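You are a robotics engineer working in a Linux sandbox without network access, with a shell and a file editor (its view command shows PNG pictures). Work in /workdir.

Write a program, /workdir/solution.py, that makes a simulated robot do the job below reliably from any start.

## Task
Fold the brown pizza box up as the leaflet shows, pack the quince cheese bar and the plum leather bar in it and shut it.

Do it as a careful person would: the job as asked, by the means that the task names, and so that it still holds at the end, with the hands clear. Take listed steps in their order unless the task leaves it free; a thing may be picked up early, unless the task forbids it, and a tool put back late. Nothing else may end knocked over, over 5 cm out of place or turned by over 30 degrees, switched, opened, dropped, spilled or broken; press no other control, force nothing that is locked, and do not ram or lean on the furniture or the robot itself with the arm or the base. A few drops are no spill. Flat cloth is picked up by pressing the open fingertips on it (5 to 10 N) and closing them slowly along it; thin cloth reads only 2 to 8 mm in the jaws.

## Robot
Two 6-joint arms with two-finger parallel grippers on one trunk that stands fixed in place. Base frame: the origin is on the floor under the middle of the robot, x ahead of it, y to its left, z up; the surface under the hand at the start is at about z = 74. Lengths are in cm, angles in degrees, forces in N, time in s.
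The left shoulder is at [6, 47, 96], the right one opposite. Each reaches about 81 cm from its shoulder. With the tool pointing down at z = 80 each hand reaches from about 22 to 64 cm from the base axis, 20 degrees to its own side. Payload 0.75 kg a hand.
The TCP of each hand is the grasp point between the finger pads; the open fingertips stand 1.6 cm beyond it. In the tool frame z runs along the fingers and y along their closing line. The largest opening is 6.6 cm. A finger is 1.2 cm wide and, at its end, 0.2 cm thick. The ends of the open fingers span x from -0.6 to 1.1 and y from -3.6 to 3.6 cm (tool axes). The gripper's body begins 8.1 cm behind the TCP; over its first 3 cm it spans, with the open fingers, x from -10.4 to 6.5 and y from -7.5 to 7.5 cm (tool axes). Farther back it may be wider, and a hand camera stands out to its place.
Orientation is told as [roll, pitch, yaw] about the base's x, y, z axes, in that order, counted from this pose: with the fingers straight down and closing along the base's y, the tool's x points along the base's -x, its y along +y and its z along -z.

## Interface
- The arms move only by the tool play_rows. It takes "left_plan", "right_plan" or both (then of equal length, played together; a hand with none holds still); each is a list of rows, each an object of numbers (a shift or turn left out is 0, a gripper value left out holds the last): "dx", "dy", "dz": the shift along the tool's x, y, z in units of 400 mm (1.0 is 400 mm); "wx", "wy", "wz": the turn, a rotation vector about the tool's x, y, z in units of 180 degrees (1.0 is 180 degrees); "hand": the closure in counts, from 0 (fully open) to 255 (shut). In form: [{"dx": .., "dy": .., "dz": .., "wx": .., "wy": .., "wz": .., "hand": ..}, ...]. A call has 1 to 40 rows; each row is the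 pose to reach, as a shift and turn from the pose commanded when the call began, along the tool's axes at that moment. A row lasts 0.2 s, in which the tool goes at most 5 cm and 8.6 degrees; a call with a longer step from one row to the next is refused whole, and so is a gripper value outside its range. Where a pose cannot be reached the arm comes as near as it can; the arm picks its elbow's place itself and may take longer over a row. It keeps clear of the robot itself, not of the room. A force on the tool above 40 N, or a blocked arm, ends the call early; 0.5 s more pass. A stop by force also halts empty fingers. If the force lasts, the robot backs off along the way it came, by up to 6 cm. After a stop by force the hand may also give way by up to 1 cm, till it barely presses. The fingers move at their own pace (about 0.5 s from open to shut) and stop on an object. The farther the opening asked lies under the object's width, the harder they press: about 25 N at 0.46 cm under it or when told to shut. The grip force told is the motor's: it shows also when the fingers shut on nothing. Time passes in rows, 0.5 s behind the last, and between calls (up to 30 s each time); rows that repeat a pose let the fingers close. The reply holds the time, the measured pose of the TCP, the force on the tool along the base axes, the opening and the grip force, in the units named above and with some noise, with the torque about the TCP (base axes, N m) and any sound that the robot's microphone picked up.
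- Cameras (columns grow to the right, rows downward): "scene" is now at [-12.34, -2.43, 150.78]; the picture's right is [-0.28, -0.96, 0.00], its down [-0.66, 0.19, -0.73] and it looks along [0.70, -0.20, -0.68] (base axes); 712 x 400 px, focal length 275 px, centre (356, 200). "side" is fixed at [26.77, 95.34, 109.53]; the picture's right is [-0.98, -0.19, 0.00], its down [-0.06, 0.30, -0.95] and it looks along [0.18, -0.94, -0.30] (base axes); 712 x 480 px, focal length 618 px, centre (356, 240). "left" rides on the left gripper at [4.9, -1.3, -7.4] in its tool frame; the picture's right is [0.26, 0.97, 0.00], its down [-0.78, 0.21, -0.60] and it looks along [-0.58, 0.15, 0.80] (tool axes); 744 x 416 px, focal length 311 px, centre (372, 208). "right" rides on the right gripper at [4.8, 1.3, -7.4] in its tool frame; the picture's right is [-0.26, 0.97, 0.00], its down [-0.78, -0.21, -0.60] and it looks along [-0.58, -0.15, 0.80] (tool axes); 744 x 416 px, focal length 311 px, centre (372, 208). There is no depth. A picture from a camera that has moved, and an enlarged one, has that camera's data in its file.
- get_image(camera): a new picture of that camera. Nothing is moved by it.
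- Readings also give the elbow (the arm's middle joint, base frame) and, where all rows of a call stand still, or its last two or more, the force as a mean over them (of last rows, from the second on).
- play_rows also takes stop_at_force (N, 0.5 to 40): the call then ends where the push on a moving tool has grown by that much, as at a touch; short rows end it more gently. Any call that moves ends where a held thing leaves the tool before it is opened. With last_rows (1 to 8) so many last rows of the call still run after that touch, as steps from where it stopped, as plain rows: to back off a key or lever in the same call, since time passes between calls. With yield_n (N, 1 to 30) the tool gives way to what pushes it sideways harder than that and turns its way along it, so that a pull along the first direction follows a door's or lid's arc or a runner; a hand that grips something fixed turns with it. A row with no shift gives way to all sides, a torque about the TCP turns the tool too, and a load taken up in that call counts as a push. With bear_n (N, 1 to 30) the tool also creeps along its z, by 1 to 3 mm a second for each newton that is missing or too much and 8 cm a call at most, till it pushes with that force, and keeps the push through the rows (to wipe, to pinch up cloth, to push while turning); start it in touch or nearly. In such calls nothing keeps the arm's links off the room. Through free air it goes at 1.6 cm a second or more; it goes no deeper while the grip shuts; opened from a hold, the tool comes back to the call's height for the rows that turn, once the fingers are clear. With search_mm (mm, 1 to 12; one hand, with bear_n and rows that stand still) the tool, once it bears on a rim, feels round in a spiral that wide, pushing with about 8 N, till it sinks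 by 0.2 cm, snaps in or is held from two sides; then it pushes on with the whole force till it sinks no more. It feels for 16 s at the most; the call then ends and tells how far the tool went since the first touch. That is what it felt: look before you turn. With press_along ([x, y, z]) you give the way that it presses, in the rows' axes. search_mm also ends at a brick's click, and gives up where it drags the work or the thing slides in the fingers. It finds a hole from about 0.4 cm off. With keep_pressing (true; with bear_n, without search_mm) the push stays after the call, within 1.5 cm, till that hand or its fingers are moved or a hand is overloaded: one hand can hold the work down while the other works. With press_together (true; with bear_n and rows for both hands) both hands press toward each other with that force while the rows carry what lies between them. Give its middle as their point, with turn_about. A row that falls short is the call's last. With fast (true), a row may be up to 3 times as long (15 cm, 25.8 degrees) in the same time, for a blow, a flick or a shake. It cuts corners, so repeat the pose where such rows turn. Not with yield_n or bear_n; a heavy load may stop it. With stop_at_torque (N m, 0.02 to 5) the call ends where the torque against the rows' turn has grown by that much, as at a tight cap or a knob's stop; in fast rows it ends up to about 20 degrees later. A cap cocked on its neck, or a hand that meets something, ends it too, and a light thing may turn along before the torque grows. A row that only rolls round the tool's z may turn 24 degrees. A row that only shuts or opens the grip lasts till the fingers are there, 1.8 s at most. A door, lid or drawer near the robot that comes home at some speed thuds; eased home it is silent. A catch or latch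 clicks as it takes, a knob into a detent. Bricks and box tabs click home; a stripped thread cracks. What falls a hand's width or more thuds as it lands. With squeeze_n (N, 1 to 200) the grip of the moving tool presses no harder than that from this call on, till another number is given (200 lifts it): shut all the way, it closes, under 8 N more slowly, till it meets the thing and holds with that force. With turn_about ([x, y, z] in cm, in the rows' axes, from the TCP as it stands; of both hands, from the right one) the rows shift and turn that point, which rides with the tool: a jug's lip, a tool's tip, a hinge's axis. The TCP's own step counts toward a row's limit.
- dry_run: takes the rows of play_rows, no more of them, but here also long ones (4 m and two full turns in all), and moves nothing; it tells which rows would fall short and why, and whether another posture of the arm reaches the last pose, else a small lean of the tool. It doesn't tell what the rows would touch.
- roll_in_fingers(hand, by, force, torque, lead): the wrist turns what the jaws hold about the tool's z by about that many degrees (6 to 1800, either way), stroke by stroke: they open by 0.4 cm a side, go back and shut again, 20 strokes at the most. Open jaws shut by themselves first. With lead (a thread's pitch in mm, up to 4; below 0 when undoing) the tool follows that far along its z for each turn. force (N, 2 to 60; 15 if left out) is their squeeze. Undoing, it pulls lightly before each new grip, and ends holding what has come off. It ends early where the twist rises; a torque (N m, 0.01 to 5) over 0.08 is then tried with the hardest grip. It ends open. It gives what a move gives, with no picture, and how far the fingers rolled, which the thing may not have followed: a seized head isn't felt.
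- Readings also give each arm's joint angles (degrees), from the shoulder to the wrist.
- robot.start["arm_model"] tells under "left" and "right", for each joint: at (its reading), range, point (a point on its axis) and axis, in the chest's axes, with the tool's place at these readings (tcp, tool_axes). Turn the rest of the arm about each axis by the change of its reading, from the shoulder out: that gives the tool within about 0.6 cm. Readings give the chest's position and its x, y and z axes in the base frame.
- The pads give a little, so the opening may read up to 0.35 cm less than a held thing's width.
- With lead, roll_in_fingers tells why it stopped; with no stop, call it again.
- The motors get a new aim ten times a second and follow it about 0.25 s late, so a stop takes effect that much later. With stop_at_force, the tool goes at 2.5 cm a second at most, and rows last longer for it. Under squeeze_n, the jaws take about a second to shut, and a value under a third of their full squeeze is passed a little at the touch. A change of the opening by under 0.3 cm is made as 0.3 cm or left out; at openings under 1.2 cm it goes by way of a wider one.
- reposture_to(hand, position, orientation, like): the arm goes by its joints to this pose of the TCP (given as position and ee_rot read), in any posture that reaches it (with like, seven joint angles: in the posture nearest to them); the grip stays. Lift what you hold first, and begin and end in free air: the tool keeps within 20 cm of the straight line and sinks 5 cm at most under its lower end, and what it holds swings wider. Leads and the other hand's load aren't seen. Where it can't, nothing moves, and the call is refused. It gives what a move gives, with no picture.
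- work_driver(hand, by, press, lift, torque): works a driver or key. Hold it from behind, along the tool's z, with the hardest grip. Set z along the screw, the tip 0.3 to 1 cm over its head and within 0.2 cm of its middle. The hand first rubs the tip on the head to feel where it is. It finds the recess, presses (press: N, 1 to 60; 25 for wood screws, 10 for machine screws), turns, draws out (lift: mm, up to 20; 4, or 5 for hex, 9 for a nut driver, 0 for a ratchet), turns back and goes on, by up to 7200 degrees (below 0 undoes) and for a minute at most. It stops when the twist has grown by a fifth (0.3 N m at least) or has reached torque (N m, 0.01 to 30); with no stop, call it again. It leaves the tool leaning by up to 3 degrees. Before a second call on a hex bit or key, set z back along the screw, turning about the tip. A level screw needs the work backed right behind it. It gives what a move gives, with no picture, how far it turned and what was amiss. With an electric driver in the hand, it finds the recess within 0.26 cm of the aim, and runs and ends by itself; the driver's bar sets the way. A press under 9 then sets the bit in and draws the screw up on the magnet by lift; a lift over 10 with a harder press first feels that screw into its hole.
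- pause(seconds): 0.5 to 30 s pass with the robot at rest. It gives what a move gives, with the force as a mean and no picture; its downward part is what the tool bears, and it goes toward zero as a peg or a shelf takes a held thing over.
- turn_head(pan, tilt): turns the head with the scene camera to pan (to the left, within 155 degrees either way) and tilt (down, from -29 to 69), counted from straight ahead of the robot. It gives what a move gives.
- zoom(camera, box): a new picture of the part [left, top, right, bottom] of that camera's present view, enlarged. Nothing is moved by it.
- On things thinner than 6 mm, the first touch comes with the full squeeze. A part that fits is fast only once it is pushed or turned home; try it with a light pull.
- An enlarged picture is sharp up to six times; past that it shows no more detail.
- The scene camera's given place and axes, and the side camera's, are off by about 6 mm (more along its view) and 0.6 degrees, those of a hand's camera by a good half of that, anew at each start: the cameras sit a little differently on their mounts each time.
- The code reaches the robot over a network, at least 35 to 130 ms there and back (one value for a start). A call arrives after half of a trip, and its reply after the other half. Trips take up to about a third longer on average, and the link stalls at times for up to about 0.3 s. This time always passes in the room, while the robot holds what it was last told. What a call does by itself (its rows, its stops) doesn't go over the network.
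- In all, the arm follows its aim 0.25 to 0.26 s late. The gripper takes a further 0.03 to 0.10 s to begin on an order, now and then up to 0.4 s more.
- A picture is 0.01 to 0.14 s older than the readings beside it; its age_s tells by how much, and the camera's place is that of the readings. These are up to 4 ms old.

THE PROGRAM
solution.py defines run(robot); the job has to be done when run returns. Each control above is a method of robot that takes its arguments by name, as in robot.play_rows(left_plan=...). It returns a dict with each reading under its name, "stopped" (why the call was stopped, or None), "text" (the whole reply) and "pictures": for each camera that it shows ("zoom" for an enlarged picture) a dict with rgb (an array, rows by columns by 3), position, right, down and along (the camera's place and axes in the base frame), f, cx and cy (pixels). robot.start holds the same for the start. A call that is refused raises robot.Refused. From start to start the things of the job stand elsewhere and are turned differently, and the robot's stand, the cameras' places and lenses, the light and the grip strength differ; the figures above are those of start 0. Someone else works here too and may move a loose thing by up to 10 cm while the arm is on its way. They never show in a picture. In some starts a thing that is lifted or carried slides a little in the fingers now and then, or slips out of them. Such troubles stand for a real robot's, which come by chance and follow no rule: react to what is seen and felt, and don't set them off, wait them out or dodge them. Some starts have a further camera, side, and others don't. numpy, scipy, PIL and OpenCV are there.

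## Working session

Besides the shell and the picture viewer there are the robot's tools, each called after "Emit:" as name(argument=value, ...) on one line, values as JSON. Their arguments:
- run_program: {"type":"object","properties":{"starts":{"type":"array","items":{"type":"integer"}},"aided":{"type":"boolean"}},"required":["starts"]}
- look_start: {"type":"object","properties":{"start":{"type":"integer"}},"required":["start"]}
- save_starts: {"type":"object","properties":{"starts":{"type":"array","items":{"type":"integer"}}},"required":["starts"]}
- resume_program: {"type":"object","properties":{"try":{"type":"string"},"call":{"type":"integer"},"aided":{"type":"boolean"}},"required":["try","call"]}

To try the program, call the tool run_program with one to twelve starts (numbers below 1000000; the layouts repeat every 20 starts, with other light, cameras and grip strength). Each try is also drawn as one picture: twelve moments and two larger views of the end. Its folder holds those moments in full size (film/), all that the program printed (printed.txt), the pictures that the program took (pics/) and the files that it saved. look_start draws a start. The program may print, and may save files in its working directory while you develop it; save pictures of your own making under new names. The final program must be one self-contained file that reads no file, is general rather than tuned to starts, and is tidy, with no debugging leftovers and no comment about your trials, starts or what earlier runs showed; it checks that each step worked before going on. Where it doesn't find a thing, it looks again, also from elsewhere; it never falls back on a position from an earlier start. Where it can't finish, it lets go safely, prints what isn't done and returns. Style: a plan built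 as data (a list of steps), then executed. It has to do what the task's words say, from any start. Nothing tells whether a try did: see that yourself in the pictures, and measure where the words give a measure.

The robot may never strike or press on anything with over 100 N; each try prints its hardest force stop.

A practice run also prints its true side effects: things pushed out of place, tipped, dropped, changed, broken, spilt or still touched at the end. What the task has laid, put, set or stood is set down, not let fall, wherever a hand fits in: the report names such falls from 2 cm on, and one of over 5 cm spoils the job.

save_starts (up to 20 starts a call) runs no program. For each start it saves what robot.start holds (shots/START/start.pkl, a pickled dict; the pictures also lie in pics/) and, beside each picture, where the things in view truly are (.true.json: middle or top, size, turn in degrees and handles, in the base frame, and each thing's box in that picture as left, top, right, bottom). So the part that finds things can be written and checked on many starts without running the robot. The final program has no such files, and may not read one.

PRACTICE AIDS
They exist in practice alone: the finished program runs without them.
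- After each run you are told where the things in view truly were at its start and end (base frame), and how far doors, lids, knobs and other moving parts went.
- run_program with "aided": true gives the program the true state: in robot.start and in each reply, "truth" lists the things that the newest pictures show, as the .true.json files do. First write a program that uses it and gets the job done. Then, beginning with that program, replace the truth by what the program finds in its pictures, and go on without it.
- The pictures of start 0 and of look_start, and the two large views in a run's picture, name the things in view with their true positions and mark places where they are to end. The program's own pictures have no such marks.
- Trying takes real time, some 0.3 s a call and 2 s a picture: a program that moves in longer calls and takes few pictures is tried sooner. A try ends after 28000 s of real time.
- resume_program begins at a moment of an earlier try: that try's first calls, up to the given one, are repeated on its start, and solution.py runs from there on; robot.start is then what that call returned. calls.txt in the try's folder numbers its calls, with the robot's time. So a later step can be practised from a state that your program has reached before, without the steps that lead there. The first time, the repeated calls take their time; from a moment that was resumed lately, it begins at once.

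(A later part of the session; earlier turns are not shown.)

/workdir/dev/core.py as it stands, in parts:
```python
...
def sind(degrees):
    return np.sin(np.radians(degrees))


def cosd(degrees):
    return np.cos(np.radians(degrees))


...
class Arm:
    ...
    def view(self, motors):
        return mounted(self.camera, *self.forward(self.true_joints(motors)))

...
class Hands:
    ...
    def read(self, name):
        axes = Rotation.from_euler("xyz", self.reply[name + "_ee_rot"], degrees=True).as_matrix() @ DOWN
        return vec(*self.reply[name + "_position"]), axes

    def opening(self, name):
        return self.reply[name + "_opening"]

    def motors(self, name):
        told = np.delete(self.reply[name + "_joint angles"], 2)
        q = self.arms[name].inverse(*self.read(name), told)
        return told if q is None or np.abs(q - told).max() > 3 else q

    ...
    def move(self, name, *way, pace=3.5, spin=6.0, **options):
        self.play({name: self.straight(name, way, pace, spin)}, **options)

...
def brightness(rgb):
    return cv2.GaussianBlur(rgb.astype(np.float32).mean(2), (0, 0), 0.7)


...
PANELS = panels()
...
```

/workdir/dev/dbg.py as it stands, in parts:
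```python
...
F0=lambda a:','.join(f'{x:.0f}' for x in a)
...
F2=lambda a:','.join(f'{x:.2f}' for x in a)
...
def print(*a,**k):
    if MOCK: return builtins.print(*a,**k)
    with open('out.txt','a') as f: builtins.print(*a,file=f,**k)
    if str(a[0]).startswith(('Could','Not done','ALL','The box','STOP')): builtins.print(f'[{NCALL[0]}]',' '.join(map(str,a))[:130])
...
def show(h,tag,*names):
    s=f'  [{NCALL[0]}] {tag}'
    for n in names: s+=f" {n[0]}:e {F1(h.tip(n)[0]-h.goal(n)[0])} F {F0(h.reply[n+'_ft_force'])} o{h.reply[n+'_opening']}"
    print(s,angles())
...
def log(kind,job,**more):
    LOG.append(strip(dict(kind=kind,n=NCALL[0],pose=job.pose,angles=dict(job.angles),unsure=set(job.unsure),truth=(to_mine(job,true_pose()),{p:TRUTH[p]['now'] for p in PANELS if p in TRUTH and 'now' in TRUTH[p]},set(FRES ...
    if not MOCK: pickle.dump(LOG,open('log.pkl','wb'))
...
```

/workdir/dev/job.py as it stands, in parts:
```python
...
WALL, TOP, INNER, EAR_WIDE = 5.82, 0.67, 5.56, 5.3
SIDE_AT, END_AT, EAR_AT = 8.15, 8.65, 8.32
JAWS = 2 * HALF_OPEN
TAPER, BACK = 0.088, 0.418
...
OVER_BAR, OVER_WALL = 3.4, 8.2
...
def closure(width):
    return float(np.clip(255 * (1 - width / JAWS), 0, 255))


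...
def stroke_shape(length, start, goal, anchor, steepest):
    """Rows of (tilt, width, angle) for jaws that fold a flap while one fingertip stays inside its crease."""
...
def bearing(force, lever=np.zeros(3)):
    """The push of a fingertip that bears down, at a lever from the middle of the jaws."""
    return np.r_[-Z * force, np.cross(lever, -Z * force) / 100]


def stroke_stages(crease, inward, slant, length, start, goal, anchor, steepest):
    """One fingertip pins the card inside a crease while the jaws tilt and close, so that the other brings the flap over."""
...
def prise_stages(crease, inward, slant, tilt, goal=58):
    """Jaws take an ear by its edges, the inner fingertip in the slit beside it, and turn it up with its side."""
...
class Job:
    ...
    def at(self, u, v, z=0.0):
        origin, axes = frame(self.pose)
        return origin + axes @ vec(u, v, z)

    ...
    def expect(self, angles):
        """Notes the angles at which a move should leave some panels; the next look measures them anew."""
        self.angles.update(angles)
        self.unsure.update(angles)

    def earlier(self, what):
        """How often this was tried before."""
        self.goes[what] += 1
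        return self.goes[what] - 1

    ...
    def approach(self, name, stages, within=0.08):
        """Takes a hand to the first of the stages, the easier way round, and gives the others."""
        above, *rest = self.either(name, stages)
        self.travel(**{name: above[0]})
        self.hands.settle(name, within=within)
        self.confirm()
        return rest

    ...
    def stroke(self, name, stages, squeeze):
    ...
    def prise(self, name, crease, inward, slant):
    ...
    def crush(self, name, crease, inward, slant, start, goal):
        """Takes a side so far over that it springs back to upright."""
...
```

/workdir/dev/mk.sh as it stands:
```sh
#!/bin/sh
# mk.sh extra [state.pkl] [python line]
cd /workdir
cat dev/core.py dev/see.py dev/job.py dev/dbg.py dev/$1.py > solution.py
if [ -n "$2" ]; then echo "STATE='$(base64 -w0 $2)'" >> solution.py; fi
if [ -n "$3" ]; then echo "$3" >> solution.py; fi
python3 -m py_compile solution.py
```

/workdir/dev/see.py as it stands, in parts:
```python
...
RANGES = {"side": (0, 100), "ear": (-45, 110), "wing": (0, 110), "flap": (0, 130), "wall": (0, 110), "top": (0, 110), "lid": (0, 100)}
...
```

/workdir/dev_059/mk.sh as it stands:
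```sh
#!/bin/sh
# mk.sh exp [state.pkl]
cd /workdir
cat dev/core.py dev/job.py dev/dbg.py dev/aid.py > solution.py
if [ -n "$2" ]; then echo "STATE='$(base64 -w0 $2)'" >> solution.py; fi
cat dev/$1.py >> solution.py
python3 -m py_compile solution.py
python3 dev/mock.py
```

View /workdir/runs/062_start3/film.png

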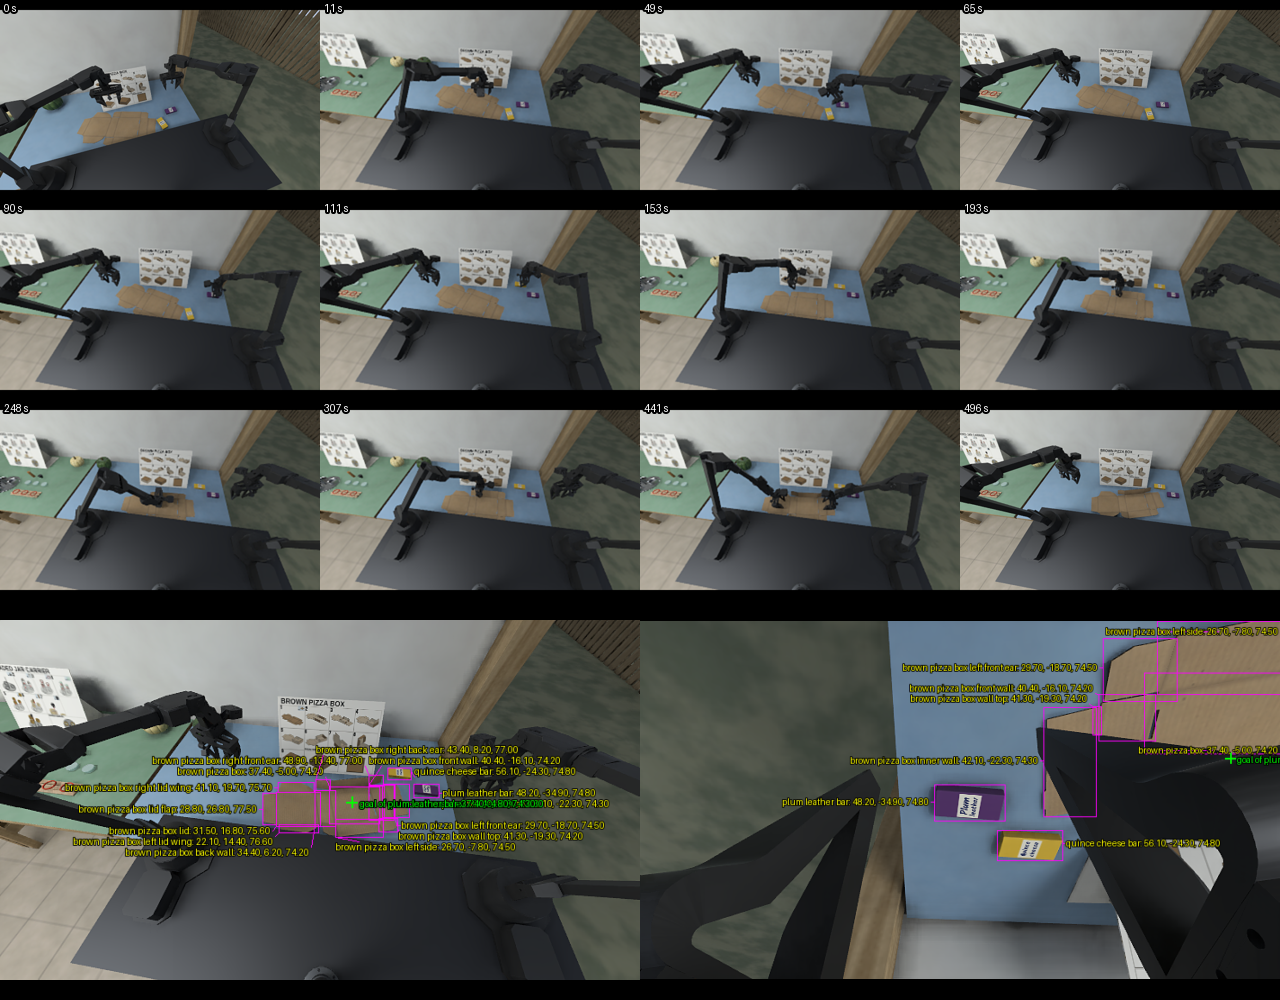

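```bash
cd /workdir; export OMP_NUM_THREADS=1 OPENBLAS_NUM_THREADS=1
python3 - <<'EOF'
import sys; sys.path.insert(0,'/workdir/dev'); from ed import E
s=E('see')
s.rep("""np.clip(2 * warm / table - 0.4, 0, 1)).astype(np.float32)
        light = np.log(brightness(view["rgb"]) + 10)
""","""np.clip(2 * warm / table - 0.4, 0, 1) * lit).astype(np.float32)
""").rep("""        card, table = np.percentile(warm[warm > 0.02], 60), np.percentile(warm[warm < 0.02], 20)
""","""        card, table = np.percentile(warm[warm > 0.02], 60), np.percentile(warm[warm < 0.02], 20)
        light = np.log(brightness(view["rgb"]) + 10)
        lit = np.clip((light - np.median(light[warm > card]) + 0.65) / 0.2, 0, 1)
""")
j=E('job')
j.rep('for part in PANELS if "tab" not in part)','for part in PANELS if part.split()[-1] in RANGES)')
j.rep("        if angle - tilt < 45:","        if start < SLIDES:").rep("OVER_BAR, OVER_WALL =","SLIDES = 47  # from this angle on, a flap's edge slides on the finger that pushes it\nOVER_BAR, OVER_WALL =")
j.rep("def stroke_stages(crease, inward, slant, length, start, goal, anchor, steepest):","def stroke_stages(crease, inward, slant, length, start, goal, anchor, steepest, force, first=0.0):")
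j.rep("bearing(0 if up else 8, lever)","bearing(0 if up else force, lever)").rep("    first, bite = -2.3 if start < 5 else 0.0, closure(shape[0, 1] - 0.6)","    bite = closure(shape[0, 1] - 0.6)")
j.rep("INNER, 0, 60, 0.25, 45), 10)","INNER, 0, 60, 0.25, 45, 8, first), 10)").rep("""        self.expect({"inner wall": 14})
""","""        self.expect({"inner wall": 14})
        first = (-2.3, -3.3, -1.5)[self.earlier("inner wall") % 3]
""")
j.cut("            # The head sees the far side","        else:\n            self.expect({part: 86",'''            # The head sees the far side face on from 30 to 50 degrees; a stroke bears too low a guess, but not too high a one.
            least = start - 2 if sign < 0 or start > 53 else min(start, 35)
            anchor = min(JAWS - (WALL * cosd(least) + (0.15 - TAPER * WALL) * sind(least)) - 0.6, 5.2)
            start = min(start, least + 5)
            slides = start >= SLIDES
            self.expect({part: 76 if slides else start + 13})
            self.stroke(name, stroke_stages(self.at(sign * SIDE_AT, sign * 6.3), inward, 6 if sign > 0 else 20, WALL, start,
                                            152, anchor, 43 if anchor > 3 else 52, 9 if slides else 12), 25 if slides else 6)
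''')
j.cut("    def prise(self","    def crush(",'''    def prise(self, name, crease, inward, slant):
        h = self.hands
        for _ in range(3):
            tilt = (-1.5, -2.4, -0.7)[self.earlier((name, "prise")) % 3]
            press, bite, fold, leave = self.approach(name, prise_stages(crease, inward, slant, tilt))
            h.move(name, *press, pace=0.3)
            h.move(name, *bite, squeeze_n=20)
            show(h, "bite", name)
            if h.opening(name) > EAR_WIDE - 0.23:
                for k in range(0, len(fold), 4):
                    h.move(name, *fold[k:k+4], spin=3)
                    show(h, "fold "+F2(h.reply[name+'_wrist_torque'])+' q '+F0(h.motors(name)), name)
                h.move(name, *leave)
                return
            h.move(name, press[1], press[1], press[0])

''')
EOF
ls runs/062_start3/state_*; sh dev/mk.sh plain runs/062_start3/state_252.pkl "STOP=('turn the back',)"; python3 - <<'EOF'
exec(open('/workdir/dev/core.py').read()); exec(open('/workdir/dev/see.py').read()); exec(open('/workdir/dev/job.py').read())
for least,start in ((24,26),(35,40),(38,40),(45,47),(50,52),(63,65)):
    anchor = min(JAWS - (WALL * cosd(least) + (0.15 - TAPER * WALL) * sind(least)) - 0.6, 5.2)
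    s=stroke_shape(WALL,start,152,anchor,43 if anchor>3 else 52); print(start,round(anchor,2),len(s),s[0].round(1),s[len(s)//2].round(1),s[-1].round(1))
EOF
```

```text
runs/062_start3/state_0.pkl
runs/062_start3/state_130.pkl
runs/062_start3/state_143.pkl
runs/062_start3/state_167.pkl
runs/062_start3/state_182.pkl
runs/062_start3/state_207.pkl
runs/062_start3/state_220.pkl
runs/062_start3/state_252.pkl
runs/062_start3/state_276.pkl
runs/062_start3/state_5.pkl
runs/062_start3/state_58.pkl
runs/062_start3/state_75.pkl
runs/062_start3/state_87.pkl
26 0.77 30 [ 0.   5.9 26. ] [26.4  5.6 56. ] [51.9  5.2 84. ]
40 1.38 34 [ 0.   5.6 40. ] [26.1  4.9 74. ] [ 51.5   3.9 106. ]
40 1.58 35 [ 0.   5.8 40. ] [25.2  5.  74. ] [ 51.    3.9 108. ]
47 2.08 54 [ 1.2  5.9 47. ] [ 33.6   3.7 101. ] [ 42.   1. 153.]
52 2.48 51 [ 1.2  5.9 52. ] [ 31.2   3.7 102. ] [ 42.    1.3 152. ]
65 3.62 45 [ 1.2  5.9 65. ] [ 27.6   3.8 109. ] [ 33.    1.9 153. ]
```

```bash
cd /workdir; ls; wc dev/core.py dev/see.py dev/job.py dev/dbg.py
```

```text
__pycache__
dev
dev_059
pics
runs
shots
solution.py
start0
tmp
  596  3550 27467 dev/core.py
  194  1353 10541 dev/see.py
  885  6084 48501 dev/job.py
   92   467  6144 dev/dbg.py
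 1767 11454 92653 total
```

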